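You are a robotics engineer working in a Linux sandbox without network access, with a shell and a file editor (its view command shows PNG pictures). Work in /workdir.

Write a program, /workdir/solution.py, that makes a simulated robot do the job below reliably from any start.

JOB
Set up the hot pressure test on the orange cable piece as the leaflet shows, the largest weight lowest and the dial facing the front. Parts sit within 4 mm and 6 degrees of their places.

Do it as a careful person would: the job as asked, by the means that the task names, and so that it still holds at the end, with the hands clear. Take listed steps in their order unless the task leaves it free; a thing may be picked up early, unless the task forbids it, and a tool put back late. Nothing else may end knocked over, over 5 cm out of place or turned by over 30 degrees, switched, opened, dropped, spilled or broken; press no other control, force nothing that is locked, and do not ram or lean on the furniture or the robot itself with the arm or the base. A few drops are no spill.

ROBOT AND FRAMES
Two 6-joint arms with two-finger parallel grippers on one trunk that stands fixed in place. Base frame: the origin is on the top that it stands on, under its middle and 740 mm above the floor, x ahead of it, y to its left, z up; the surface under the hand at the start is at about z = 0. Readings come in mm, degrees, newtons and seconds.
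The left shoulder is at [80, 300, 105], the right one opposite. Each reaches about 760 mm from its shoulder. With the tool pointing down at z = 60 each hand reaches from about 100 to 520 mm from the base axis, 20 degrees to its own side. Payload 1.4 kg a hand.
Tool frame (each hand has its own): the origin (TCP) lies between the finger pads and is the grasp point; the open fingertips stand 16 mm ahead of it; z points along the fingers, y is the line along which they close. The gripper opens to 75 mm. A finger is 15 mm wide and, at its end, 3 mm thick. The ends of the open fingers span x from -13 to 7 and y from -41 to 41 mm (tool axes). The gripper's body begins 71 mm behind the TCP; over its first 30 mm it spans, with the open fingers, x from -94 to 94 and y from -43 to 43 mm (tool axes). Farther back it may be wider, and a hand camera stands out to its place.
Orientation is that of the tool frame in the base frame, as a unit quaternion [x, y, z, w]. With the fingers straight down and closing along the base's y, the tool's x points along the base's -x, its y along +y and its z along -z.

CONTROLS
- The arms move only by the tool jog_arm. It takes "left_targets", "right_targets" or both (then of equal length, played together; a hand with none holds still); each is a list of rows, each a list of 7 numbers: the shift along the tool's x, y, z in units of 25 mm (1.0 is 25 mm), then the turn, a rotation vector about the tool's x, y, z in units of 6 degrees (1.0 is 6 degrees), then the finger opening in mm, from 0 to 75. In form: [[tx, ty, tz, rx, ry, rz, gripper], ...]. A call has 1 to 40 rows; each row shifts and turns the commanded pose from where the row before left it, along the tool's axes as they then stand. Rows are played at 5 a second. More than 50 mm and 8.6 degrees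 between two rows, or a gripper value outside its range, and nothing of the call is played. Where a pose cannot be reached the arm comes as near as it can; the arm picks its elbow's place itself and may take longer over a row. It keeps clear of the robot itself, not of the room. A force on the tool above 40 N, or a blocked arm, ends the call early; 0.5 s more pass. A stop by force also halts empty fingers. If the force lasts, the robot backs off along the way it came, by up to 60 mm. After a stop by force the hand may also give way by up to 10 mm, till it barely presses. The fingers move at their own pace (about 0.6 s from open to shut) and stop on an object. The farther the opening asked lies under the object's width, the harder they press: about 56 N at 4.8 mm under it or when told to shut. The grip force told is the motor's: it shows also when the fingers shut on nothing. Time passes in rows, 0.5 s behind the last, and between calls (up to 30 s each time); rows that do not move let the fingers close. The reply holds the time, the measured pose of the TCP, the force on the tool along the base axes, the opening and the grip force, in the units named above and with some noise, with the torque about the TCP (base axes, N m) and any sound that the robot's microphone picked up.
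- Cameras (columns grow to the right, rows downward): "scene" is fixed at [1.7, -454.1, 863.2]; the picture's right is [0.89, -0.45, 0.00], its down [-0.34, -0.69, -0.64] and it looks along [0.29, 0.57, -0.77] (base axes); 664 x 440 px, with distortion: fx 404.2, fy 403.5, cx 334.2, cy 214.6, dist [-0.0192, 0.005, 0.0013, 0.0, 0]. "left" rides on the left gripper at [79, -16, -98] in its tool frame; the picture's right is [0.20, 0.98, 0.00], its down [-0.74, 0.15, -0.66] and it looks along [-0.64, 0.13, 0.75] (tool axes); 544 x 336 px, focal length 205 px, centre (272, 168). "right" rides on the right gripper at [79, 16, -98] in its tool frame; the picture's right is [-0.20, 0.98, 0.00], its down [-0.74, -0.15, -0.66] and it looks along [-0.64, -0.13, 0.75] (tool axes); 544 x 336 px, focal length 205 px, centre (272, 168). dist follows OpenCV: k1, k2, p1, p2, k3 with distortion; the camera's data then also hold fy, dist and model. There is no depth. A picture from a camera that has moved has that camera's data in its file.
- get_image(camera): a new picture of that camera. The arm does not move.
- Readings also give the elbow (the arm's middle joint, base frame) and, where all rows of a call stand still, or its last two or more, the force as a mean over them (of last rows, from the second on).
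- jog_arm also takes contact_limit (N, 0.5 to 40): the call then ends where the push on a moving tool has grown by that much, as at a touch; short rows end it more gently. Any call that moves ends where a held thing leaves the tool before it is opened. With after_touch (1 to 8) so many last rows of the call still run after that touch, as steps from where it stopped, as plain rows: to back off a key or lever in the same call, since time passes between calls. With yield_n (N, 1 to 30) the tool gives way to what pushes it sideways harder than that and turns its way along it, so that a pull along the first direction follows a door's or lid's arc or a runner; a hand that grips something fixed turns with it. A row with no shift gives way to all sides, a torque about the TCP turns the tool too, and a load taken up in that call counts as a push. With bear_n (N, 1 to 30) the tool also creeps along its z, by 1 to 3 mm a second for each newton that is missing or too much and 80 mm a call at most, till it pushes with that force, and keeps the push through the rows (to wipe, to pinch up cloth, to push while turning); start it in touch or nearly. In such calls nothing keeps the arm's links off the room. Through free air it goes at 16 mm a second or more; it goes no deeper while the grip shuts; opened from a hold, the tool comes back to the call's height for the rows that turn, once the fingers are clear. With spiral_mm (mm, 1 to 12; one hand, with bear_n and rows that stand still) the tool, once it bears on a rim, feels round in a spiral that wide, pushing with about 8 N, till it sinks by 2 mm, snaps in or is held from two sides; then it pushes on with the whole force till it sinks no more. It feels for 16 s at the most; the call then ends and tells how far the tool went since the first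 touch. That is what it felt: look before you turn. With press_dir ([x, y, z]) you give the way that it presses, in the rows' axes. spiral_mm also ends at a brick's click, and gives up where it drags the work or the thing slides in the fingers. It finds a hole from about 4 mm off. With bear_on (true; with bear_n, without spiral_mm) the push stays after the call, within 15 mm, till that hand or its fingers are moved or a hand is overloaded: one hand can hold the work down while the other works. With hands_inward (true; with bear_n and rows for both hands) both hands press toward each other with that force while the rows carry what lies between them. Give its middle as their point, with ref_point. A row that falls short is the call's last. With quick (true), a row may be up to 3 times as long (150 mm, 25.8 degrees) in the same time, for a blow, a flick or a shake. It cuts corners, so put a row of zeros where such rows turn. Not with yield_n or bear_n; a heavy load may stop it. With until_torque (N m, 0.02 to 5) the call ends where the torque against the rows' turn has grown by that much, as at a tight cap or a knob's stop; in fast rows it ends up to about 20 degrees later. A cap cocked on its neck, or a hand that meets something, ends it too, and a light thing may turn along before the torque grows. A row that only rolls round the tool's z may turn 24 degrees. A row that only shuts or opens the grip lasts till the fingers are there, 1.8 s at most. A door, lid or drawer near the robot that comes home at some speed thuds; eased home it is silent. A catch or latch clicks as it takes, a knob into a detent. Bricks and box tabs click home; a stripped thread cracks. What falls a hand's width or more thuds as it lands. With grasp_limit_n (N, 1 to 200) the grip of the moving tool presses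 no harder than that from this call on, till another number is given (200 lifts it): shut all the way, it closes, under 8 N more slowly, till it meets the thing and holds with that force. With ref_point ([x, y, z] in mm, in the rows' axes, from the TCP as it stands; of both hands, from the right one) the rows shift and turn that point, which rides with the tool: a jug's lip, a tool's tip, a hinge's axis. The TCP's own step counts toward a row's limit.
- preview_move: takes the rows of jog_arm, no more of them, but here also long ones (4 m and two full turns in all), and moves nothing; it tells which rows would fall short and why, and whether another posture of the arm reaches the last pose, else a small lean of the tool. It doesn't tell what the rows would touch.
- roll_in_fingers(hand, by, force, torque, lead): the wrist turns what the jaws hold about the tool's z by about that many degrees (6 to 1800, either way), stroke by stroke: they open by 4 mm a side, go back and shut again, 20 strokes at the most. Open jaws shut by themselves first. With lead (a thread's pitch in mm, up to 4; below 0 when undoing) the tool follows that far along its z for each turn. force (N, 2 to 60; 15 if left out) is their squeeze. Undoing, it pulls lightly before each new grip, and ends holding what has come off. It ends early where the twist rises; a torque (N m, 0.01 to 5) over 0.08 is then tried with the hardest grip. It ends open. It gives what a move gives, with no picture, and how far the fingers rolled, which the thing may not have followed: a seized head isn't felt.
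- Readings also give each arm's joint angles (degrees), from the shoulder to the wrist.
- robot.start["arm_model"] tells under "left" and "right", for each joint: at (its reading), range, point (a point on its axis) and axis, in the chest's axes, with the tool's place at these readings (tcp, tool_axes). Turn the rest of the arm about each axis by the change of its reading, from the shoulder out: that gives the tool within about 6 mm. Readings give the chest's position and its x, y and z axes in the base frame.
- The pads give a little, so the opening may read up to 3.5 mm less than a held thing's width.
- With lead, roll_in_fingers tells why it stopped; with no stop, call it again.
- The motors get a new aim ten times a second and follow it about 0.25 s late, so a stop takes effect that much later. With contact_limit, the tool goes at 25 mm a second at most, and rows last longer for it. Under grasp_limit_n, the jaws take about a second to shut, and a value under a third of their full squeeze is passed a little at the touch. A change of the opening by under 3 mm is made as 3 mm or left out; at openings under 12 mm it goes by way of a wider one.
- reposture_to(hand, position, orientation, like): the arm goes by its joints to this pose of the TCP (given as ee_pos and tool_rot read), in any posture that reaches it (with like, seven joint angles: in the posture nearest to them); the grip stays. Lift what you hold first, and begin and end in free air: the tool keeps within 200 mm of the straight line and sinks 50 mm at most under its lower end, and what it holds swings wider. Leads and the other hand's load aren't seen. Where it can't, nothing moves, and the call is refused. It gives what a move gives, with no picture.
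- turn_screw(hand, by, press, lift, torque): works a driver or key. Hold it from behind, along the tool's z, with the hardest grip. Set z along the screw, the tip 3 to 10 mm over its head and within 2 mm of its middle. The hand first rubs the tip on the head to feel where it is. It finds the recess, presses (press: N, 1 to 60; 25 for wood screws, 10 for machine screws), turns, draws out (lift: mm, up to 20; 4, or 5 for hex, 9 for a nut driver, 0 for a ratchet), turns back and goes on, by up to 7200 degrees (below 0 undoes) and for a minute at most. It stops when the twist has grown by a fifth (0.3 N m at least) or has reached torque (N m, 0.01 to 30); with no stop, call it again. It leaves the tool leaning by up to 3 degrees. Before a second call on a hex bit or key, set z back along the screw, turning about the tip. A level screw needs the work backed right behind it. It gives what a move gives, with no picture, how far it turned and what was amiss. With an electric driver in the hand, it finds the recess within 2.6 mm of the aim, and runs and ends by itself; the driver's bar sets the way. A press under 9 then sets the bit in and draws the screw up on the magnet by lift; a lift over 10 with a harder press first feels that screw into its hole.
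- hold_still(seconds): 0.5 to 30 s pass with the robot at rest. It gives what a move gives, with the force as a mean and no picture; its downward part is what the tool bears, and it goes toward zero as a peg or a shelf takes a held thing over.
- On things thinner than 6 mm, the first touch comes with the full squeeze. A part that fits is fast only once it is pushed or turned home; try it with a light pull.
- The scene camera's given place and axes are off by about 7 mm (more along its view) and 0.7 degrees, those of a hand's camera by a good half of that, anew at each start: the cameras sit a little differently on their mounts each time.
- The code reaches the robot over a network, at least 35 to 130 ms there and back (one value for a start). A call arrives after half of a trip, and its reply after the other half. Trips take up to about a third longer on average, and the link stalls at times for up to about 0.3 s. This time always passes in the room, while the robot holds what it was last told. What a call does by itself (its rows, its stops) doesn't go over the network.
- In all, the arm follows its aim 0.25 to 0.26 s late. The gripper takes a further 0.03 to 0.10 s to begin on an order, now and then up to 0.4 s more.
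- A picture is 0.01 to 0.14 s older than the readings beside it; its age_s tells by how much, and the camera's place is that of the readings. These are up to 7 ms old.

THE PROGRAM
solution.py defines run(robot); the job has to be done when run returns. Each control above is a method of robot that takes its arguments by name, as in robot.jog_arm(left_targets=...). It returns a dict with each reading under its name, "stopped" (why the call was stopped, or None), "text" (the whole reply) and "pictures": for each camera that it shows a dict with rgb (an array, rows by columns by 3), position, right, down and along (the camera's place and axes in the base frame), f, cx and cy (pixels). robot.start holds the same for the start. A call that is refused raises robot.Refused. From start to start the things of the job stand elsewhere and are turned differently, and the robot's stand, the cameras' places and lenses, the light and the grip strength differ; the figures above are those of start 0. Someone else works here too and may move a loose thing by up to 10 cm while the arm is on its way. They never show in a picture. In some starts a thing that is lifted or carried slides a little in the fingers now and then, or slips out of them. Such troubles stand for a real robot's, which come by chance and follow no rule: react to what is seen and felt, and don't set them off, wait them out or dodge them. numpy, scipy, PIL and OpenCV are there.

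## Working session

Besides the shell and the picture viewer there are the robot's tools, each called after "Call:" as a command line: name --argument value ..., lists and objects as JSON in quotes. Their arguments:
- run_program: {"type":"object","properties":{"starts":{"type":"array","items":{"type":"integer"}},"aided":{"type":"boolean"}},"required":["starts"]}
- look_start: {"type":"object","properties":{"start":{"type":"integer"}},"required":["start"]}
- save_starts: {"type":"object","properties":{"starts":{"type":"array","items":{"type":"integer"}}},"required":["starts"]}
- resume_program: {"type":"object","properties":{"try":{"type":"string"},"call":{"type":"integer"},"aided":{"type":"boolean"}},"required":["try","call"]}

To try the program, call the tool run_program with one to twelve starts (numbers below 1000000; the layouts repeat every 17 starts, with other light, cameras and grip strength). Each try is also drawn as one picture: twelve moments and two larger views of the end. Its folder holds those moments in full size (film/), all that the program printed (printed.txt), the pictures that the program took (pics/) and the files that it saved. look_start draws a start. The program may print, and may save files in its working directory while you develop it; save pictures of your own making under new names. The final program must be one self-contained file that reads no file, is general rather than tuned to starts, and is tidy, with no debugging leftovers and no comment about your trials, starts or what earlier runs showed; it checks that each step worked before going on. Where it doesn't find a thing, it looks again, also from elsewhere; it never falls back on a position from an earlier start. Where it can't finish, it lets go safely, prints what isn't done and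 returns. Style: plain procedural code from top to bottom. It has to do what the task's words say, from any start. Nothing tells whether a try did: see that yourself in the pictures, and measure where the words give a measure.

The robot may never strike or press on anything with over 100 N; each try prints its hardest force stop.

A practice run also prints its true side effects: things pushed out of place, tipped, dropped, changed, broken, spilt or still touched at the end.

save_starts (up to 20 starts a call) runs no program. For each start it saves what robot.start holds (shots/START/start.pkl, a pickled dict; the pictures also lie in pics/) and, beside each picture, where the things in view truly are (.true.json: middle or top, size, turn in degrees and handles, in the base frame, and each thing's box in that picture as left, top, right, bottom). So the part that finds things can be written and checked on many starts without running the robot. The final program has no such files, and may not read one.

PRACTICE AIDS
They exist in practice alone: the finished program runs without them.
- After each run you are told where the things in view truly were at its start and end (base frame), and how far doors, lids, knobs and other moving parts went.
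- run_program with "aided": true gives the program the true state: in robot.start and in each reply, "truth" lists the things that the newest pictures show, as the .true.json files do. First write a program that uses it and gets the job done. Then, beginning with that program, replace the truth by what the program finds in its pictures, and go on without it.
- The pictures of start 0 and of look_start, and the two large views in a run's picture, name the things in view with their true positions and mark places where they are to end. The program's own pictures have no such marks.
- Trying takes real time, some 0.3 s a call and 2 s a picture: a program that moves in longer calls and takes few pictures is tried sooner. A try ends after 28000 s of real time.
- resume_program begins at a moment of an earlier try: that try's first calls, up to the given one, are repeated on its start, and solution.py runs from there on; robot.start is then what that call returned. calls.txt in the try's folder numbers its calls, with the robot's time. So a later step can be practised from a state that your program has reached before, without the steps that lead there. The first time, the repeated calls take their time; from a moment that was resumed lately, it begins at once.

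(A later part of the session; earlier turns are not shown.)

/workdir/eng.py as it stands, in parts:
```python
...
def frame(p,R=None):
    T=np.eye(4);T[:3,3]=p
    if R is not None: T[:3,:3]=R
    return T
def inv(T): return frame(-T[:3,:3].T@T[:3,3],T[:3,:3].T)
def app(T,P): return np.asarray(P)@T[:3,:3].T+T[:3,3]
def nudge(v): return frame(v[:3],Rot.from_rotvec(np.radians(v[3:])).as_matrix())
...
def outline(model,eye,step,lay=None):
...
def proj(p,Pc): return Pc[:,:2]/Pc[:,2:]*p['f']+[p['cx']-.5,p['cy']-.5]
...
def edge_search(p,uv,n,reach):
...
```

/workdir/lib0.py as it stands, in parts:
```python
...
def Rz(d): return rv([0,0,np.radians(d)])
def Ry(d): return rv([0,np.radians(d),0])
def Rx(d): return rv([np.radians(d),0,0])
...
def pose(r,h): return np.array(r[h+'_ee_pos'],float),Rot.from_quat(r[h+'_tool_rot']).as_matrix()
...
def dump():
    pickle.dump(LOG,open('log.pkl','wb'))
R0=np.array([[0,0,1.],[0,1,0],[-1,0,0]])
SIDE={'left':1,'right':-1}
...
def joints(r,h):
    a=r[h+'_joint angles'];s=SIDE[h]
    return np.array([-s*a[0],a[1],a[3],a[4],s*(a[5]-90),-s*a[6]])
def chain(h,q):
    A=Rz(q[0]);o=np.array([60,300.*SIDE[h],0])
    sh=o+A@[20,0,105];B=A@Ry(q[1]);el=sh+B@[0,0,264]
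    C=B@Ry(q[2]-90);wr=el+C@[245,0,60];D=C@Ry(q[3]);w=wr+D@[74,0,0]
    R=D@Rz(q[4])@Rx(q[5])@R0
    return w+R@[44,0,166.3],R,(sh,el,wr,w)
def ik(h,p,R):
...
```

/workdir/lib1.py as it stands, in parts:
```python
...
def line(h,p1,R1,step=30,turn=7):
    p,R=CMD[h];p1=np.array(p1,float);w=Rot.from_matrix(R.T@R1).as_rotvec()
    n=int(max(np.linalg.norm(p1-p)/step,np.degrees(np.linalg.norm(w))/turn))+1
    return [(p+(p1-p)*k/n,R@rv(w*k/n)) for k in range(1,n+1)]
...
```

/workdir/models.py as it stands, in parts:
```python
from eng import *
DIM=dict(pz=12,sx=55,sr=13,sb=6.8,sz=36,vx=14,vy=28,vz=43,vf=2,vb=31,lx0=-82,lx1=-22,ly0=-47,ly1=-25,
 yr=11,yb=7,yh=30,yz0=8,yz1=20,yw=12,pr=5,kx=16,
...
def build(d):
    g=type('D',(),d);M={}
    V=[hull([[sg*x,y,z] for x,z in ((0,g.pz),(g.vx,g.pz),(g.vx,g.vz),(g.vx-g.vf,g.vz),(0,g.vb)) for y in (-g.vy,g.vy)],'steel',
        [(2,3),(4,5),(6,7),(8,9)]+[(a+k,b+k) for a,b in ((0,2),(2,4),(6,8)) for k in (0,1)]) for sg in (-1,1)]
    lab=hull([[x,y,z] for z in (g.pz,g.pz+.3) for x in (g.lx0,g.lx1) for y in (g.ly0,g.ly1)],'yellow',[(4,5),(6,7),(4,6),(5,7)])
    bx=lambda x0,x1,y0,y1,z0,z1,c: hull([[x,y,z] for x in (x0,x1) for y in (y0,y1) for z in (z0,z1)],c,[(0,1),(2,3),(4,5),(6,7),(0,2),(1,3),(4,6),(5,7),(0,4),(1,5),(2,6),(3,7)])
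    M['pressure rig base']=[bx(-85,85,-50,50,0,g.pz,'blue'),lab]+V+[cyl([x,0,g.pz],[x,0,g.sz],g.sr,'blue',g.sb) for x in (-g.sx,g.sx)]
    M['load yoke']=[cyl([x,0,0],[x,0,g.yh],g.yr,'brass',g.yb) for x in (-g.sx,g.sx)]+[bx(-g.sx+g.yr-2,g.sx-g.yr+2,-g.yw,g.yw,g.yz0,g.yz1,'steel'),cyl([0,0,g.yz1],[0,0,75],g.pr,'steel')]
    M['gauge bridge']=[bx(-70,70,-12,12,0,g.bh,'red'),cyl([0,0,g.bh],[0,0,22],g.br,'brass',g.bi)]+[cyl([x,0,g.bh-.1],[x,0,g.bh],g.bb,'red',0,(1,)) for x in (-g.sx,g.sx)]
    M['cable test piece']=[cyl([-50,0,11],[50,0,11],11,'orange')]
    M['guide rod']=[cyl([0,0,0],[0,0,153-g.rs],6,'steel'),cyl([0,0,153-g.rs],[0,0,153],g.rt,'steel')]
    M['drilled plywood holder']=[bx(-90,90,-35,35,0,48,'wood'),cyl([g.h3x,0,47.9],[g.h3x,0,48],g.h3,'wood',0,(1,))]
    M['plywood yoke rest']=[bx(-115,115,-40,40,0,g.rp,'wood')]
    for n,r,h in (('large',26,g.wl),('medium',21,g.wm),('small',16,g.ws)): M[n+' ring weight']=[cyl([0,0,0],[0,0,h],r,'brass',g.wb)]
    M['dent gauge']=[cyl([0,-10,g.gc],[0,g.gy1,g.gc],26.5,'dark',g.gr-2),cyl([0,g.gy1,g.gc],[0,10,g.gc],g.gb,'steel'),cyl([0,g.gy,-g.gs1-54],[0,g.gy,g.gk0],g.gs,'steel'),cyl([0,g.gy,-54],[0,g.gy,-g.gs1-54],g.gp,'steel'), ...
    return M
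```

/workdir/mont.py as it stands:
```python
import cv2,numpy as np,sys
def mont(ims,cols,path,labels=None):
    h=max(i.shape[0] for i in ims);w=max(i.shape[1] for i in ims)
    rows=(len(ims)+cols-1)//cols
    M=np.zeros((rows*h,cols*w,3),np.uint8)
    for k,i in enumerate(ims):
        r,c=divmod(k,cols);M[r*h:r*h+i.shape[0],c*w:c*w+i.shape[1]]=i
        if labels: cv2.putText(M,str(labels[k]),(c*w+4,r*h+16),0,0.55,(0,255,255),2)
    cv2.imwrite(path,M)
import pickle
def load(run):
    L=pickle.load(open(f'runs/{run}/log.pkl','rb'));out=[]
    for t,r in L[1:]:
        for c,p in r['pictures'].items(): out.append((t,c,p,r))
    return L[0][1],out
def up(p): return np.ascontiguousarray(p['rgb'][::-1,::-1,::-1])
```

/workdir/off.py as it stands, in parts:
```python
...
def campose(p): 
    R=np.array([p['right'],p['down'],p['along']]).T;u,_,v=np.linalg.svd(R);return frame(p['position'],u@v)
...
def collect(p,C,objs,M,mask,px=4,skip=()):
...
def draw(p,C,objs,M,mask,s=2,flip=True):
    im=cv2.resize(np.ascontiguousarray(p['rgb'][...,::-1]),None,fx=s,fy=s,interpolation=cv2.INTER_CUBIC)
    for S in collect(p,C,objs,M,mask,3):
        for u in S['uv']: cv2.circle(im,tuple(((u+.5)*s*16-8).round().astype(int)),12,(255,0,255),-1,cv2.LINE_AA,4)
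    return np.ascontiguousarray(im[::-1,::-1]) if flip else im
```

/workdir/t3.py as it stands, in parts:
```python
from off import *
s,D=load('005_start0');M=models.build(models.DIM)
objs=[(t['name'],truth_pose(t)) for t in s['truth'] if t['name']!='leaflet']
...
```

View /workdir/v/a.png

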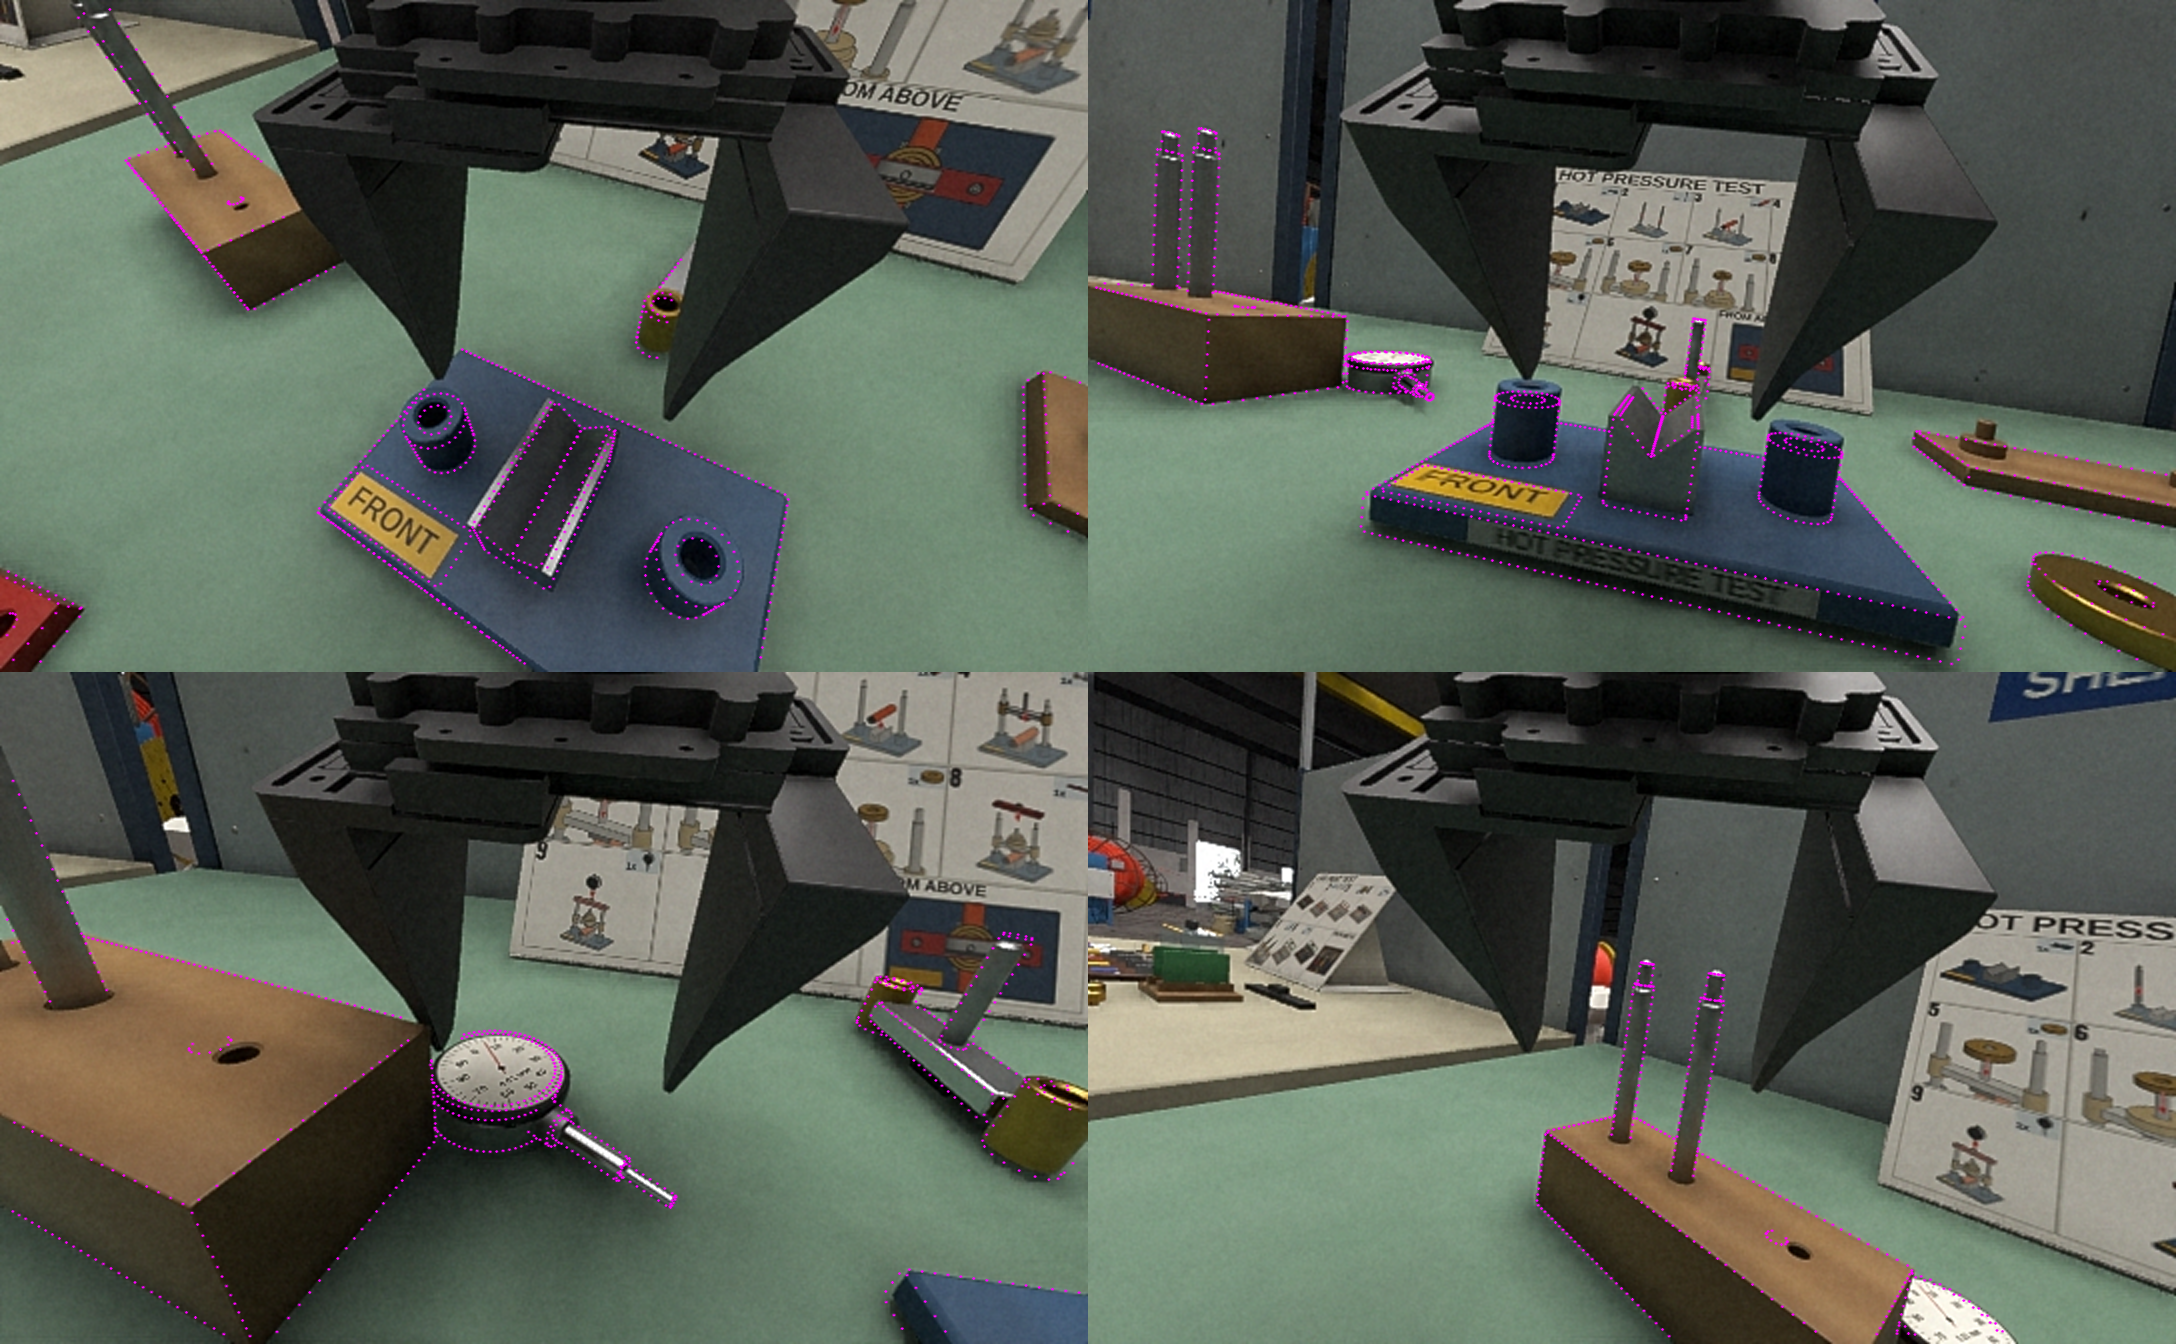

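```bash
cd /workdir; sed -i "s/sz=36,/sz=42,pz0=2,px=85,py=50,/; s/bx(-85,85,-50,50,0,g.pz,'blue')/bx(-g.px,g.px,-g.py,g.py,g.pz0,g.pz,'blue')/; s/lx0=-82,lx1=-22,ly0=-47,ly1=-25/lx0=-80,lx1=-26,ly0=-46,ly1=-26/; s/vx=14,/vx=15,/; s/h3x=45/h3x=55/; s/gc=23,/gc=22,/" models.py
cat > bundle.py <<'E'
from off import *
def bundle(sets,dim,reaches,fixed=()):
    """sets: list of dict(D,Cs,objs,masks,objs0)"""
    keys=[k for k in dim if k not in fixed];nd=len(keys)
    for reach in reaches:
        M=models.build(dim);Ms=[models.build({**dim,k:dim[k]+.02}) for k in keys]
        N=nd+sum(6*len(S['objs'])+6*len(S['D']) for S in sets);H=np.zeros((N,N));b=np.zeros(N);o=nd;res=[]
        H[:nd,:nd]+=np.eye(nd)*1.
        for S in sets:
            objs=S['objs'];S['o']=o;oc=o+6*len(objs)
            for k,(n,T) in enumerate(objs):
                T0=S['objs0'][k][1];e=np.r_[T[:3,3]-T0[:3,3],np.degrees(Rot.from_matrix(T[:3,:3]@T0[:3,:3].T).as_rotvec())]
                sg=np.array([.3,.3,.1,.1,.1,.3])
                if n=='pressure rig base': sg=np.full(6,.01)
                if n=='dent gauge': sg[2:5]=(.5,1,1)
                if 'rod' in n: sg[3:5]=.5
                if 'holder' in n or 'rod' in n: sg[[0,1,5]]=1
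                ii=np.arange(6)+o+6*k;H[ii,ii]+=4/sg**2;b[ii]-=4*e/sg**2
            for i,(t,h,p,r) in enumerate(S['D']):
                C=S['Cs'][i];ic=np.arange(6)+oc+6*i;H[ic,ic]+=.05
                for s in collect(p,C,objs,M,S['masks'][h]):
                    n,T=objs[s['k']];Tc=inv(C)@T;Pc=app(Tc,s['P']);f=lambda Q:((proj(p,Q)-s['uv'])*s['n']).sum(1)
                    d,g=edge_search(p,s['uv'],s['n'],reach);cols=[];ix=[]
                    for j in range(nd):
                        if all(all(np.array_equal(a[q],c[q]) for q in a if q!='lines') for a,c in zip(Ms[j][n],M[n])): continue
                        cols.append(f(app(Tc,outline(Ms[j][n],s['eye'],1,s['lay'])[0][s['idx']]))/.02);ix.append(j)
                    for j,e in enumerate(np.eye(6)):
                        cols.append(f(app(inv(nudge(e*1e-3)),Pc))*1e3);ix.append(ic[j])
                        Q=nudge(e*1e-3);T2=frame(T[:3,3]+Q[:3,3],Q[:3,:3]@T[:3,:3])
                        cols.append(f(app(inv(C)@T2,s['P']))*1e3);ix.append(o+6*s['k']+j)
                    J=np.array(cols).T;w=g*g/(g*g+100)/(1+(d/(reach/3.5))**2)
                    H[np.ix_(ix,ix)]+=J.T@(J*w[:,None]);b[ix]+=J.T@(w*d);res.append((np.abs(d)<.6)&(g>5))
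            o=oc+6*len(S['D'])
        x=np.linalg.solve(H,b)*1.3
        for j,k in enumerate(keys): dim[k]+=x[j]
        for S in sets:
            o=S['o'];oc=o+6*len(S['objs'])
            for k,(n,T) in enumerate(S['objs']):
                Q=nudge(x[o+6*k:o+6*k+6]);S['objs'][k]=(n,frame(T[:3,3]+Q[:3,3],Q[:3,:3]@T[:3,:3]))
            for i in range(len(S['D'])): S['Cs'][i]=S['Cs'][i]@nudge(x[oc+6*i:oc+6*i+6])
        print(reach,np.concatenate(res).mean().round(3),flush=True)
    return dim
if __name__=='__main__':
    s,D=load('005_start0');Cs,objs,masks=pickle.load(open('c0.pkl','rb'))
    S=dict(D=D[:35],Cs=Cs[:35],objs=list(objs),objs0=list(objs),masks=masks)
    dim=bundle([S],dict(models.DIM),(6,6,5,5,4,4,3,3,3,2,2,2,2))
    print({k:round(float(v),1) for k,v in dim.items()})
    for (n,T),(_,T0) in zip(S['objs'],objs): print(n,T[:3,3]-T0[:3,3],np.degrees(Rot.from_matrix(T[:3,:3]@T0[:3,:3].T).as_rotvec()))
    pickle.dump((S['Cs'],S['objs'],masks,dim),open('c1.pkl','wb'));M=models.build(dim)
    z=lambda i,x0,y0,x1,y1,s=4: draw(D[i][2],S['Cs'][i],S['objs'],M,masks[D[i][1]],s)[y0*s:y1*s,x0*s:x1*s]
    mont([z(9,190,180,350,320),z(11,190,160,350,300),z(8,195,160,355,300),z(6,120,170,280,300),z(16,150,200,310,320),z(27,190,170,350,320)],3,'v/a.png')
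E
time python3 bundle.py
```

```text
6 0.497
6 0.576
5 0.617
5 0.64
4 0.665
4 0.677
3 0.7
3 0.714
3 0.72
2 0.735
2 0.739
2 0.742
2 0.745
{'pz': 12.6, 'sx': 55.0, 'sr': 12.7, 'sb': 5.9, 'sz': 41.0, 'pz0': 3.4, 'px': 84.5, 'py': 49.8, 'vx': 16.0, 'vy': 27.8, 'vz': 42.7, 'vf': 3.1, 'vb': 29.7, 'lx0': -80.2, 'lx1': -26.1, 'ly0': -45.6, 'ly1': -28.1, 'yr': 10.8, 'yb': 6.0, 'yh': 32.9, 'yz0': 12.2, 'yz1': 23.6, 'yw': 11.4, 'pr': 4.8, 'kx': 16.0, 'bh': 11.2, 'bb': 5.4, 'br': 8.4, 'bi': 5.2, 'gc': 21.1, 'gr': 27.3, 'gs': 1.1, 'gs1': -16.8, 'gk': 3.2, 'gk0': -14.1, 'gp': 0.0, 'gy': -1.8, 'gb': 25.6, 'gy1': -10.0, 'gt': 0.0, 'rs': 16.4, 'rt': 3.9, 'hb': 7.0, 'h3': 4.4, 'h3x': 55.3, 'wb': 5.8, 'wl': 10.5, 'wm': 8.3, 'ws': 6.0, 'rp': 10.6}
guide rod [-0.07  0.4  -0.01] [-0.04  0.   -0.  ]
guide rod [-0.38  0.26 -0.01] [ 0.03 -0.05 -0.  ]
cable test piece [-0.07 -0.09 -0.02] [ 0.    0.01 -0.2 ]
load yoke [-0.1  -0.06 -0.02] [ 0.01 -0.03  0.02]
large ring weight [-0.06  0.18 -0.01] [-0.01  0.    0.  ]
medium ring weight [-0.18 -0.1   0.02] [-0. -0.  0.]
small ring weight [-0.03 -0.05 -0.  ] [-0.  0.  0.]
gauge bridge [-0.12  0.09 -0.01] [-0.01 -0.    0.34]
dent gauge [0.05 0.1  0.28] [-0.22  0.77 -0.03]
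drilled plywood holder [ 0.12  0.3  -0.  ] [ 0.05 -0.   -0.56]
plywood yoke rest [ 0.43 -0.04  0.06] [ 0.04 -0.03 -0.27]
pressure rig base [ 0. -0. -0.] [ 0.  0. -0.]
real	0m52.411s
user	0m48.270s
sys	0m0.466s
```

View /workdir/v/a.png

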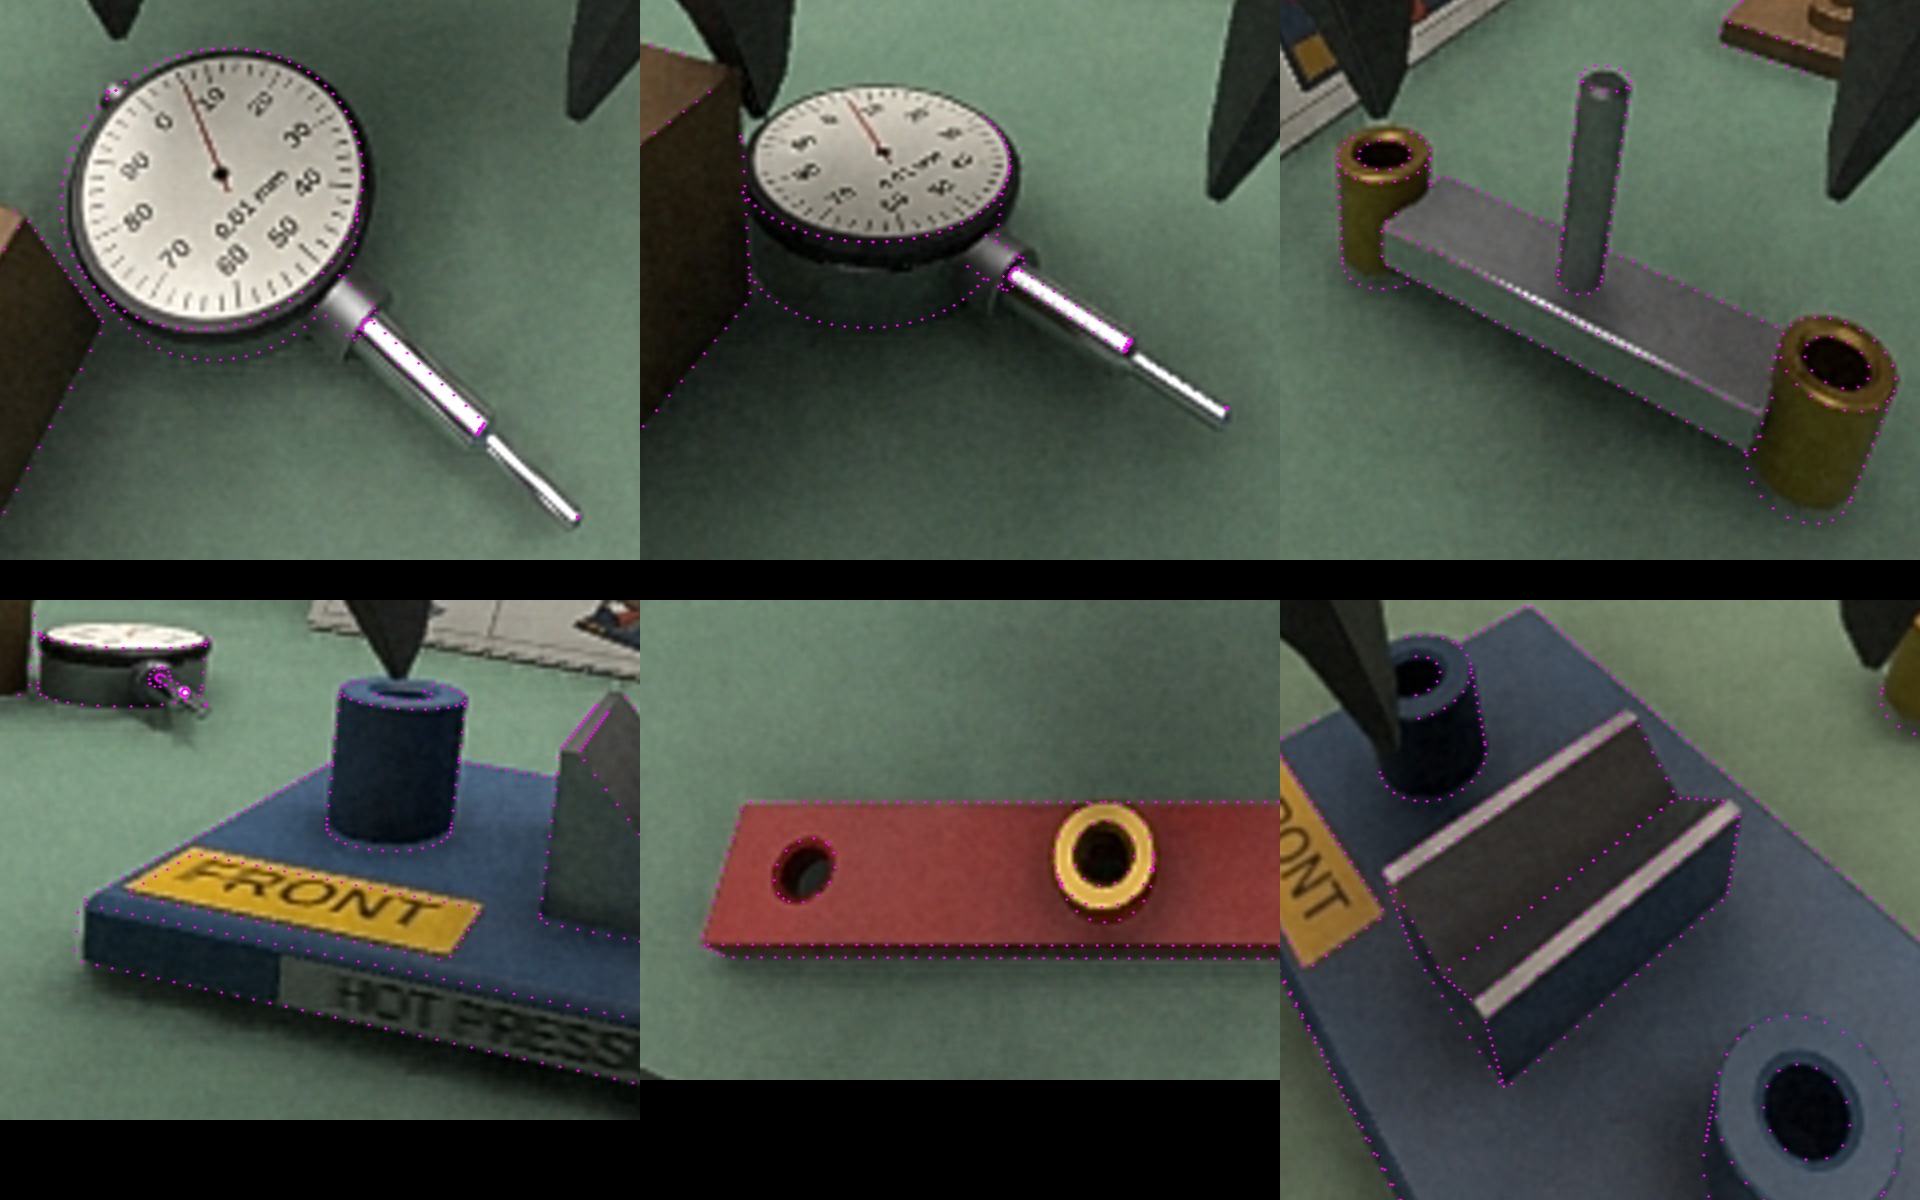

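```bash
cd /workdir; cat > t4.py <<'E'
from off import *
s,D=load('005_start0');Cs,objs,masks,dim=pickle.load(open('c1.pkl','rb'))
def lever(h,q):
    # gravity torque per joint from point masses
    p,R,(sh,el,wr,w)=chain(h,q);A=Rz(q[0]);Dm=A@Ry(q[1]+q[2]-90+q[3])
    ax=[np.array([0,0,1.]),A[:,1],A[:,1],A[:,1],Dm[:,2],R[:,2]];og=[sh,sh,el,wr,w,w]
    ms=[(1.3,(sh+el)/2,1),(1.0,(el+wr)/2,2),(.45,(wr+w)/2,3),(.4,w,4),(.7,w+R@[10,0,70],5)]
    return np.array([sum(m*np.cross((c-og[j])/1e3,[0,0,-9.81])@ax[j] for m,c,k in ms if k>=j) for j in range(6)])
for h in SIDE:
    I=[i for i in range(35) if D[i][1]==h and D[i][0]!='fing' or (i==34 and h=='left')]
    Q=[ik(h,*pose(D[i][3],h)) for i in I];Qj=[joints(D[i][3],h) for i in I]
    mount=[inv(frame(*pose(D[i][3],h)))@campose(D[i][2]) for i in I]
    print(h,np.mean([m[:3,3] for m in mount],0),np.std([m[:3,3] for m in mount],0),np.std(np.array(Q)-Qj,0),np.std([np.degrees(Rot.from_matrix(m[:3,:3]@mount[0][:3,:3].T).as_rotvec()) for m in mount],0))
    tau=np.array([lever(h,q) for q in Qj]);dq=np.array([ik(h,*D[i][3]['cmd'][h])-q for i,q in zip(I,Qj)])
    def err(x,mode):
        out=[]
        for k,i in enumerate(I):
            q=Qj[k]+x[:6]
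            if 'c' in mode: q=q+x[12:18]*tau[k]
            if 'b' in mode: q=q+x[18:24]*np.tanh(tau[k]/.05)
            if 'd' in mode: q=q+x[24:30]*np.tanh(dq[k]/.2)
            if 's' in mode: q=q+x[30:36]*(Qj[k]-np.mean(Qj,0))/57.3
            C=frame(*chain(h,q)[:2])@mount[k]@nudge(x[6:12]);E=inv(C)@Cs[i]
            out.append(np.r_[E[:3,3],np.degrees(Rot.from_matrix(E[:3,:3]).as_rotvec())])
        return np.array(out)
    for mode in ('','c','cb','cd','cs','cbd','cbds'):
        r=least_squares(lambda x:np.r_[(err(x,mode)*[1,1,1,4,4,4]).ravel(),x*.2],np.zeros(36),loss='soft_l1',f_scale=1)
        e=err(r.x,mode);print(mode,'rms',e.std(0),'med',np.median(abs(e),0))
        if mode in('c','cbd','cbds'): print(r.x.reshape(6,6))
        if mode=='c': print(np.c_[I,e,dq])
E
python3 t4.py
```

```text
left [ 78.56 -15.5  -98.01] [0.5  0.28 0.28] [0.05 0.06 0.09 0.09 0.05 0.06] [0.06 0.08 0.03]
 rms [2.02 1.64 1.66 0.34 0.36 0.37] med [1.82 1.35 0.9  0.28 0.22 0.26]
c rms [1.87 1.72 1.44 0.2  0.35 0.34] med [1.77 1.42 0.79 0.17 0.21 0.3 ]
[[-0.04  0.29 -0.61  0.82  1.18  0.15]
 [-0.83  2.44 -1.45  0.57  0.52 -1.16]
 [ 0.    0.01  0.03  0.98 -1.73  0.08]
 [ 0.    0.    0.    0.    0.    0.  ]
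 [ 0.    0.    0.    0.    0.    0.  ]
 [ 0.    0.    0.    0.    0.    0.  ]]
[[ 0.    1.93  1.5   0.31  0.17  0.28  0.15  0.09  0.85 -1.27  0.72  0.1  -0.1 ]
 [ 1.   -0.22 -0.74 -0.36 -0.43  0.62  0.43  0.3  -0.72  0.24 -0.21  0.1  -0.49]
 [ 2.    2.46 -1.37  0.17  0.23  0.01 -0.33 -0.02 -0.92  0.64 -0.51  0.    0.49]
 [ 3.    2.   -1.98  1.62 -0.28 -0.26  0.58  0.49 -0.6   0.53 -0.63  0.1   0.1 ]
 [ 4.    1.93 -1.47  1.23  0.    0.16  0.41 -0.22  0.19 -0.3   0.2   0.49 -0.51]
 [ 5.    3.09 -0.53  0.85  0.11  0.08  0.34  0.1   0.69 -1.    0.9  -0.39  0.41]
 [ 6.    3.04 -3.12  0.69  0.17 -0.03  0.47 -0.04  0.16 -0.44  0.3   0.26 -0.15]
 [ 7.    1.29  1.93  0.54  0.06  0.19  0.16 -0.01  0.7  -0.43  0.35 -0.33  0.31]
 [ 8.    1.75  1.8   0.44  0.19  0.09  0.02  0.32 -0.37 -0.38  0.11 -0.48  0.5 ]
 [ 9.   -2.73  2.01 -2.41 -0.13  0.11 -0.06  0.22  0.55 -0.48  0.33 -0.2   0.2 ]
 [10.   -0.56  3.9  -4.43 -0.08  0.61 -0.04 -0.27 -0.44 -0.04  0.09 -0.1   0.31]
 [11.   -2.49  0.24 -0.72 -0.18 -0.24 -0.18  0.32 -0.59  0.49 -0.5   0.2  -0.1 ]
 [12.   -0.56  2.23 -1.09  0.2  -0.82 -0.68  0.86  0.05  0.52 -0.96 -0.55  0.16]
 [13.   -1.79  0.49 -1.27 -0.23 -0.58 -0.46  0.39 -0.11  0.63 -1.1  -0.52  0.32]
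 [14.   -2.18  2.49 -2.28  0.39 -0.41 -0.37  0.43  0.93 -0.81  0.1  -0.08  0.74]
 [15.   -1.07 -0.55  0.24 -0.29 -0.07 -0.22  0.19  0.36  0.42 -0.48 -0.5   0.19]
 [16.   -1.07 -0.54  0.68 -0.06  0.01 -0.25  0.61 -0.02  1.97 -2.05 -0.5   0.51]
 [17.   -1.04 -0.31 -1.11  0.12 -0.24  0.06  0.12  1.03  0.65 -1.43 -0.19 -0.42]
 [18.   -1.74 -0.62  0.24 -0.08 -0.12 -0.3  -0.31 -0.14  1.02 -1.08  0.2   0.29]
 [34.    0.99 -0.67  1.09 -0.    0.35  0.31  0.   -0.19  1.81 -1.4   0.12 -0.15]]
cb rms [1.87 1.71 1.45 0.2  0.35 0.34] med [1.78 1.43 0.78 0.18 0.2  0.3 ]
cd rms [1.71 1.72 1.26 0.18 0.34 0.29] med [1.42 1.03 0.94 0.12 0.22 0.21]
cs rms [1.35 1.46 1.53 0.2  0.25 0.44] med [1.23 1.18 0.72 0.14 0.12 0.4 ]
cbd rms [1.7  1.72 1.26 0.19 0.33 0.29] med [1.43 1.04 0.89 0.12 0.23 0.2 ]
[[ 0.01  0.2  -0.38  0.68  1.22  0.3 ]
 [-0.65  2.59 -2.53  0.72  0.64 -1.23]
 [ 0.    0.01  0.05  0.92 -1.39  0.07]
 [ 0.    0.2  -0.38  0.01  0.15  1.43]
 [-0.26  0.04  0.12  0.2   0.32 -0.21]
 [ 0.    0.    0.    0.    0.    0.  ]]
cbds rms [1.22 1.4  1.43 0.17 0.29 0.36] med [0.72 1.18 0.74 0.12 0.16 0.25]
[[-0.2  -0.05 -0.26  0.88  1.3   0.23]
 [-0.21  2.83 -2.28  0.44  0.55 -1.33]
 [ 0.    0.13 -0.03  1.02 -3.07  0.01]
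 [-0.   -0.05 -0.26  0.09  0.01  0.26]
 [-0.09  0.04  0.09  0.24  0.23 -0.38]
 [-0.58 -0.67  0.63  0.59 -1.18  0.31]]
right [ 79.42  16.22 -98.05] [0.15 0.39 0.37] [0.05 0.05 0.07 0.07 0.07 0.05] [0.07 0.05 0.05]
 rms [4.52 3.73 2.56 0.66 0.67 0.42] med [4.02 2.3  1.48 0.08 0.16 0.18]
c rms [4.48 2.27 1.9  0.71 0.67 0.42] med [3.87 1.47 1.25 0.11 0.2  0.18]
[[-0.34  0.86 -7.05  1.46  0.34 -3.53]
 [ 0.29  5.97  8.54  0.61  0.28 -1.08]
 [-0.   -0.06  1.49 -2.07 -1.18 -0.1 ]
 [ 0.    0.    0.    0.    0.    0.  ]
 [ 0.    0.    0.    0.    0.    0.  ]
 [ 0.    0.    0.    0.    0.    0.  ]]
[[19.   -5.28 -0.49  0.53 -0.07  0.09  0.33 -0.11  0.44 -0.16 -0.38  0.    0.2 ]
 [20.   -4.77 -1.25  0.43 -0.23  0.25 -0.1  -0.11 -0.56  0.54 -0.49  0.5  -0.2 ]
 [21.    5.67 -2.45 -3.14 -2.71 -2.38 -1.3  -0.17  0.73 -0.5   0.08 -0.2   0.1 ]
 [22.   -2.28  0.93  0.04  0.06  0.35  0.18 -0.17 -0.69  0.45 -0.36  0.2  -0.1 ]
 [23.    9.56  6.38 -1.25  0.34 -0.26  0.08  0.13  0.27  0.54 -0.11  0.2   0.1 ]
 [24.    1.36  2.36 -1.39 -0.49 -0.1   0.49  0.06 -1.18  0.96 -0.75  0.38 -0.33]
 [25.    7.88  1.47  0.35  0.36  0.12  0.29 -0.07 -0.56  0.38 -0.22 -0.3   0.3 ]
 [26.    3.87  2.36  1.42  0.19  0.38  0.44  0.26 -0.25  0.72 -0.47 -0.1   0.1 ]
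 [27.   -4.28 -0.5   1.25  0.12 -0.04 -0.18  0.12  0.64 -0.96  1.02 -0.2  -0.1 ]
 [28.    0.29  1.03  5.03 -0.11 -0.08 -0.23  0.28 -0.69  0.28 -0.27 -0.45  0.45]
 [29.    3.88 -2.63 -2.13  0.09 -1.   -0.47 -0.18 -0.67  0.19 -0.22  0.5  -0.1 ]
 [30.   -2.1   0.78 -2.5   0.07 -0.21  0.09  0.16  0.41  0.14 -0.32  0.48 -0.15]
 [31.   -3.46 -0.25 -0.01 -0.03  0.2  -0.15  0.34 -0.63  0.63 -0.49 -0.37  0.04]
 [32.   -0.38 -1.6   0.54 -0.05  0.07 -0.1  -0.26  0.41 -0.44  0.59  0.73 -0.47]
 [33.    0.09 -2.    0.28  0.    0.03 -0.06 -0.26  0.41 -0.34  0.59  0.73 -0.47]]
cb rms [4.5  2.28 1.81 0.73 0.67 0.42] med [3.8  1.44 1.03 0.14 0.11 0.22]
cd rms [4.37 1.66 1.7  0.75 0.72 0.4 ] med [3.27 0.41 0.71 0.18 0.15 0.24]
cs rms [3.81 2.34 1.53 0.71 0.67 0.5 ] med [2.57 1.51 0.97 0.13 0.27 0.24]
cbd rms [4.38 1.63 1.7  0.74 0.72 0.4 ] med [3.53 0.3  0.96 0.17 0.15 0.27]
[[-0.25  0.47 -4.24  1.24  0.5  -3.42]
 [ 0.14  6.99  8.11  0.51  0.19 -1.19]
 [ 0.   -0.07  1.8  -2.36  1.26 -0.07]
 [-0.    0.47 -4.24  0.1  -0.47 -1.37]
 [-0.25 -0.12 -0.38 -0.28 -0.    0.06]
 [ 0.    0.    0.    0.    0.    0.  ]]
cbds rms [3.16 1.79 1.52 0.72 0.7  0.46] med [2.54 0.57 0.67 0.15 0.27 0.18]
[[-0.35 -0.72 -3.69 -0.25  0.58 -2.94]
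 [ 0.39  5.74  2.73  1.95  0.28 -1.47]
 [ 0.    0.36  1.55 -2.17  1.7   0.07]
 [-0.   -0.72 -3.69  0.1  -0.97  1.44]
 [-0.26 -0.14 -0.35 -0.32  0.2   0.8 ]
 [-1.19 -2.93  0.12  0.34  0.63 -2.21]]
```

```bash
cd /workdir; cat > t5.py <<'E'
from off import *
s,D=load('005_start0');Cs,objs,masks,dim=pickle.load(open('c1.pkl','rb'))
exec(open('t4.py').read().split('for h in SIDE')[0].split("'rb'))\n")[1])
def chain2(h,q,g):
    B0=frame([60,300.*SIDE[h],0])@nudge(g[:6]);T=B0@frame([0,0,0],Rz(q[0]))@frame([20,0,105],Ry(q[1]))@frame([0,0,264+g[6]],Ry(q[2]-90))@frame([245+g[7],0,60],Ry(q[3]))@frame([74+g[8],0,0],Rz(q[4])@Rx(q[5])@R0)@frame([44,0,166.3])
    return T
for h in SIDE:
    I=[i for i in range(35) if D[i][1]==h and i not in (21,28,29)]
    Qj=[joints(D[i][3],h) for i in I]
    mount=[inv(frame(*pose(D[i][3],h)))@campose(D[i][2]) for i in I]
    for k,i in enumerate(I):
        Tr=frame(*pose(D[i][3],h));Tt=Cs[i]@inv(mount[k]);print(i,Qj[k].round(),Tt[:3,3]-Tr[:3,3],np.degrees(Rot.from_matrix(Tt[:3,:3]@Tr[:3,:3].T).as_rotvec()))
    tau=np.array([lever(h,q) for q in Qj]);dq=np.array([ik(h,*D[i][3]['cmd'][h])-q for i,q in zip(I,Qj)])
    def err(x,mode):
        out=[]
        for k,i in enumerate(I):
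            q=Qj[k]+x[:6];g=np.zeros(9)
            if 'c' in mode: q=q+x[12:18]*tau[k]
            if 'd' in mode: q=q+x[24:30]*np.tanh(dq[k]/.2)
            if 's' in mode: q=q+x[30:36]*(Qj[k]-np.mean(Qj,0))/57.3
            if 't' in mode: g[:3]=x[18:21]*5
            if 'r' in mode: g[3:6]=x[21:24]
            if 'l' in mode: g[6:9]=x[36:39]*3
            C=chain2(h,q,g)@mount[k]@nudge(x[6:12]);E=inv(C)@Cs[i]
            out.append(np.r_[E[:3,3],np.degrees(Rot.from_matrix(E[:3,:3]).as_rotvec())])
        return np.array(out)
    for mode in ('t','ct','ctr','ctd','cts','ctl','ctrd'):
        r=least_squares(lambda x:np.r_[(err(x,mode)*[1,1,1,4,4,4]).ravel(),x*.2],np.zeros(42),loss='soft_l1',f_scale=1)
        e=err(r.x,mode);print(mode,'rms',e.std(0),'med',np.median(abs(e),0))
        if mode in('ct','ctrd'): print(r.x.reshape(7,6)[:5])
E
python3 t5.py
```

```text
0 [-43.  26.  81.  73.  -0.   0.] [3.46 5.28 2.38] [1.68 0.35 1.11]
1 [-34.  21.  89.  71.  -0. -51.] [-0.29  4.06  1.45] [1.49 0.25 0.99]
2 [-51.  21.  88.  72.   0.  51.] [5.02 4.17 1.67] [ 2.04 -0.1   1.28]
3 [-43. -10. 125.  36.  -0.  -0.] [ 0.45  6.61 -1.66] [1.43 0.81 0.92]
4 [-52.  -4. 119.  45.  22. -45.] [-0.02  7.54 -0.23] [1.16 0.24 1.22]
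5 [-33.  -5. 120.  44. -22.  45.] [ 2.47  5.52 -0.64] [1.96 1.13 0.98]
6 [-62.  -9. 132.  32.  38. -52.] [ 0.31  8.02 -1.48] [1.05 0.01 0.99]
7 [-30.  45.  45.  76.  -7.  29.] [0.8  4.75 1.81] [1.8  1.12 1.24]
8 [-25.  35.  66.  65. -20.  52.] [1.07 4.15 0.87] [1.84 1.38 1.05]
9 [-6. 32. 81. 67.  0. -0.] [-0.46  0.95  5.26] [0.95 1.   1.11]
10 [-11.  31.  83.  66.   0.  24.] [0.45 4.38 8.32] [1.64 0.77 1.43]
11 [ -6.   3. 119.  33.  -0.   0.] [-3.75  1.25  2.04] [0.24 1.48 1.13]
12 [ 22. -28. 114.  54.   0.   0.] [-5.94 -1.24  1.89] [-1.6   1.49  0.48]
13 [ 24. -37. 134.  38.  -1.   1.] [-6.49 -2.27 -0.03] [-1.39  1.39  0.69]
14 [24. -3. 86. 82. -1.  2.] [-3.49 -1.37  5.06] [-0.91  1.43  1.01]
15 [ -3. -20. 119.  80.   0.  -3.] [-0.95  2.67  3.2 ] [0.62 0.81 1.27]
16 [ -4. -20. 134.  66.   0.  -4.] [-0.59  2.63  3.06] [0.65 0.84 1.24]
17 [  9.  -8. 130.  72.  -5. -20.] [0.54 1.68 3.2 ] [0.29 0.66 0.69]
18 [ -3. -19. 118.  81.  -0.  -3.] [-0.62  1.91  2.94] [0.5  0.74 1.32]
34 [-47.  10.  82.  68.   1.  -2.] [ 1.73  6.38 -0.17] [1.76 0.66 1.35]
t rms [0.86 1.98 1.06 0.33 0.37 0.36] med [0.25 0.76 0.44 0.22 0.23 0.33]
ct rms [0.78 1.78 1.11 0.18 0.35 0.33] med [0.41 1.06 0.41 0.15 0.23 0.28]
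[[-0.17 -0.25  0.27  1.02  1.19  0.23]
 [ 0.35  2.5  -2.29  0.31  0.66 -1.33]
 [-0.    0.02 -0.03  0.96 -0.54 -0.06]
 [ 0.76 -0.44 -0.14  0.    0.    0.  ]
 [ 0.    0.    0.    0.    0.    0.  ]]
ctr rms [0.74 1.23 0.94 0.19 0.21 0.13] med [0.3  0.54 0.27 0.08 0.11 0.12]
ctd rms [0.85 1.77 1.02 0.17 0.32 0.29] med [0.49 0.99 0.5  0.13 0.22 0.21]
cts rms [0.77 1.75 1.12 0.18 0.29 0.36] med [0.46 1.1  0.35 0.14 0.17 0.33]
ctl rms [0.8  1.72 1.07 0.19 0.35 0.33] med [0.47 1.14 0.41 0.14 0.23 0.28]
ctrd rms [0.74 1.24 0.9  0.18 0.18 0.13] med [0.19 0.51 0.29 0.08 0.12 0.11]
[[-0.04  0.41  1.41  1.03  0.52  0.14]
 [ 0.49  2.54 -2.52  0.33  0.76 -1.2 ]
 [ 0.    0.02 -0.25  1.03  0.44 -0.05]
 [ 1.31 -0.11 -0.23  0.26 -0.98 -0.04]
 [-0.14 -0.    0.02  0.02 -0.02  0.  ]]
19 [ 59.   4. 119.  57.  -0.  -0.] [ 7.78 -3.25 -4.55] [-2.17  1.6   4.01]
20 [ 59. -22. 139.  43.  -0.   0.] [ 7.19 -2.89 -8.2 ] [-3.05  0.09  4.2 ]
22 [ 45.   6. 117.  38.  -0.   0.] [ 5.89 -2.25 -6.45] [-2.69  1.02  4.2 ]
23 [ 2. 35. 68. 75. -0. -0.] [ 5.18  4.19 -0.92] [-0.15  3.25  3.95]
24 [  5.  21.  90.  63.   7. -46.] [ 0.49  5.28 -3.1 ] [-0.38  1.58  3.74]
25 [  2.  -6. 126.  25.   0.  -0.] [ 3.9   4.4  -7.38] [-2.12  2.61  3.45]
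26 [ 17.  -4. 122.  27.   0.  -0.] [ 4.62  1.39 -7.3 ] [-2.78  1.86  3.58]
27 [58. 46. 47. 77.  0.  0.] [ 8.8  -2.53 -7.27] [-2.71  0.67  4.22]
30 [ 27. -12. 108.  50.  46. -48.] [ 2.64  3.59 -5.45] [-1.23 -1.64  2.14]
31 [ 51. -37. 138.  21.   8.  -5.] [  8.     1.27 -12.37] [-4.15 -1.93  2.16]
32 [ 16. -11. 106.  62.  51. -63.] [-0.27  7.41 -4.21] [-0.55 -1.67  2.19]
33 [ 16. -11. 106.  62.  51. -63.] [-0.55  7.32 -4.14] [-0.57 -1.72  2.16]
t rms [0.69 1.63 1.18 0.18 0.2  0.21] med [0.33 0.69 0.49 0.07 0.14 0.17]
ct rms [0.66 1.49 0.98 0.19 0.19 0.2 ] med [0.29 0.59 0.59 0.11 0.11 0.15]
[[-0.36 -1.51 -0.19  2.05  0.49 -2.35]
 [ 0.4   1.14  5.72  0.47  1.09 -1.89]
 [-0.    0.06  0.29 -0.12 -0.25 -0.06]
 [ 2.52  0.94 -0.36  0.    0.    0.  ]
 [ 0.    0.    0.    0.    0.    0.  ]]
ctr rms [0.64 1.2  0.63 0.26 0.2  0.18] med [0.3  0.64 0.37 0.07 0.13 0.11]
ctd rms [0.84 1.41 0.64 0.16 0.18 0.21] med [0.46 0.6  0.35 0.06 0.11 0.14]
cts rms [0.75 1.36 0.69 0.21 0.19 0.19] med [0.29 0.6  0.49 0.08 0.13 0.18]
ctl rms [0.66 1.5  0.92 0.17 0.19 0.21] med [0.24 0.52 0.52 0.08 0.12 0.14]
ctrd rms [0.76 1.19 0.41 0.23 0.17 0.19] med [0.51 0.54 0.31 0.08 0.08 0.16]
[[-0.24 -1.27 -0.63  2.37  0.83 -2.24]
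 [ 0.38  0.22  5.66  0.33  1.2  -1.97]
 [-0.    0.07  0.31 -0.02  0.29 -0.06]
 [ 2.76  0.81 -0.49 -0.2  -0.39 -0.24]
 [-0.12  0.11 -0.   -0.06 -0.02  0.01]]
```

```bash
cd /workdir; cat > t6.py <<'E'
from off import *
s,D=load('005_start0')
A=np.mean([D[i][2]['rgb'].astype(float) for i in range(19)],0)
def show(A,x0,x1,y0,y1,s):
    im=(np.clip(A/110,0,1)**0.7*255).astype(np.uint8)[y0:y1,x0:x1,::-1];im=cv2.resize(im,None,fx=s,fy=s,interpolation=cv2.INTER_CUBIC)
    for x in range(x0,x1,20): cv2.line(im,(int((x-x0+.5)*s),0),(int((x-x0+.5)*s),10),(0,255,255));cv2.putText(im,str(x),(int((x-x0)*s)-12,24),0,.45,(0,255,255))
    for y in range(y0,y1,20): cv2.line(im,(0,int((y-y0+.5)*s)),(10,int((y-y0+.5)*s)),(0,255,255));cv2.putText(im,str(y),(12,int((y-y0)*s)+6),0,.45,(0,255,255))
    return im
a=show(A,70,440,110,336,5)
b=np.hstack([show(D[i][2]['rgb'].astype(float),x,x+154,110,336,4) for i,x in ((32,220),(31,220),(30,200))])
mont([a,b],1,'v/a.png')
E
python3 t6.py
```

```text
(no output)
```

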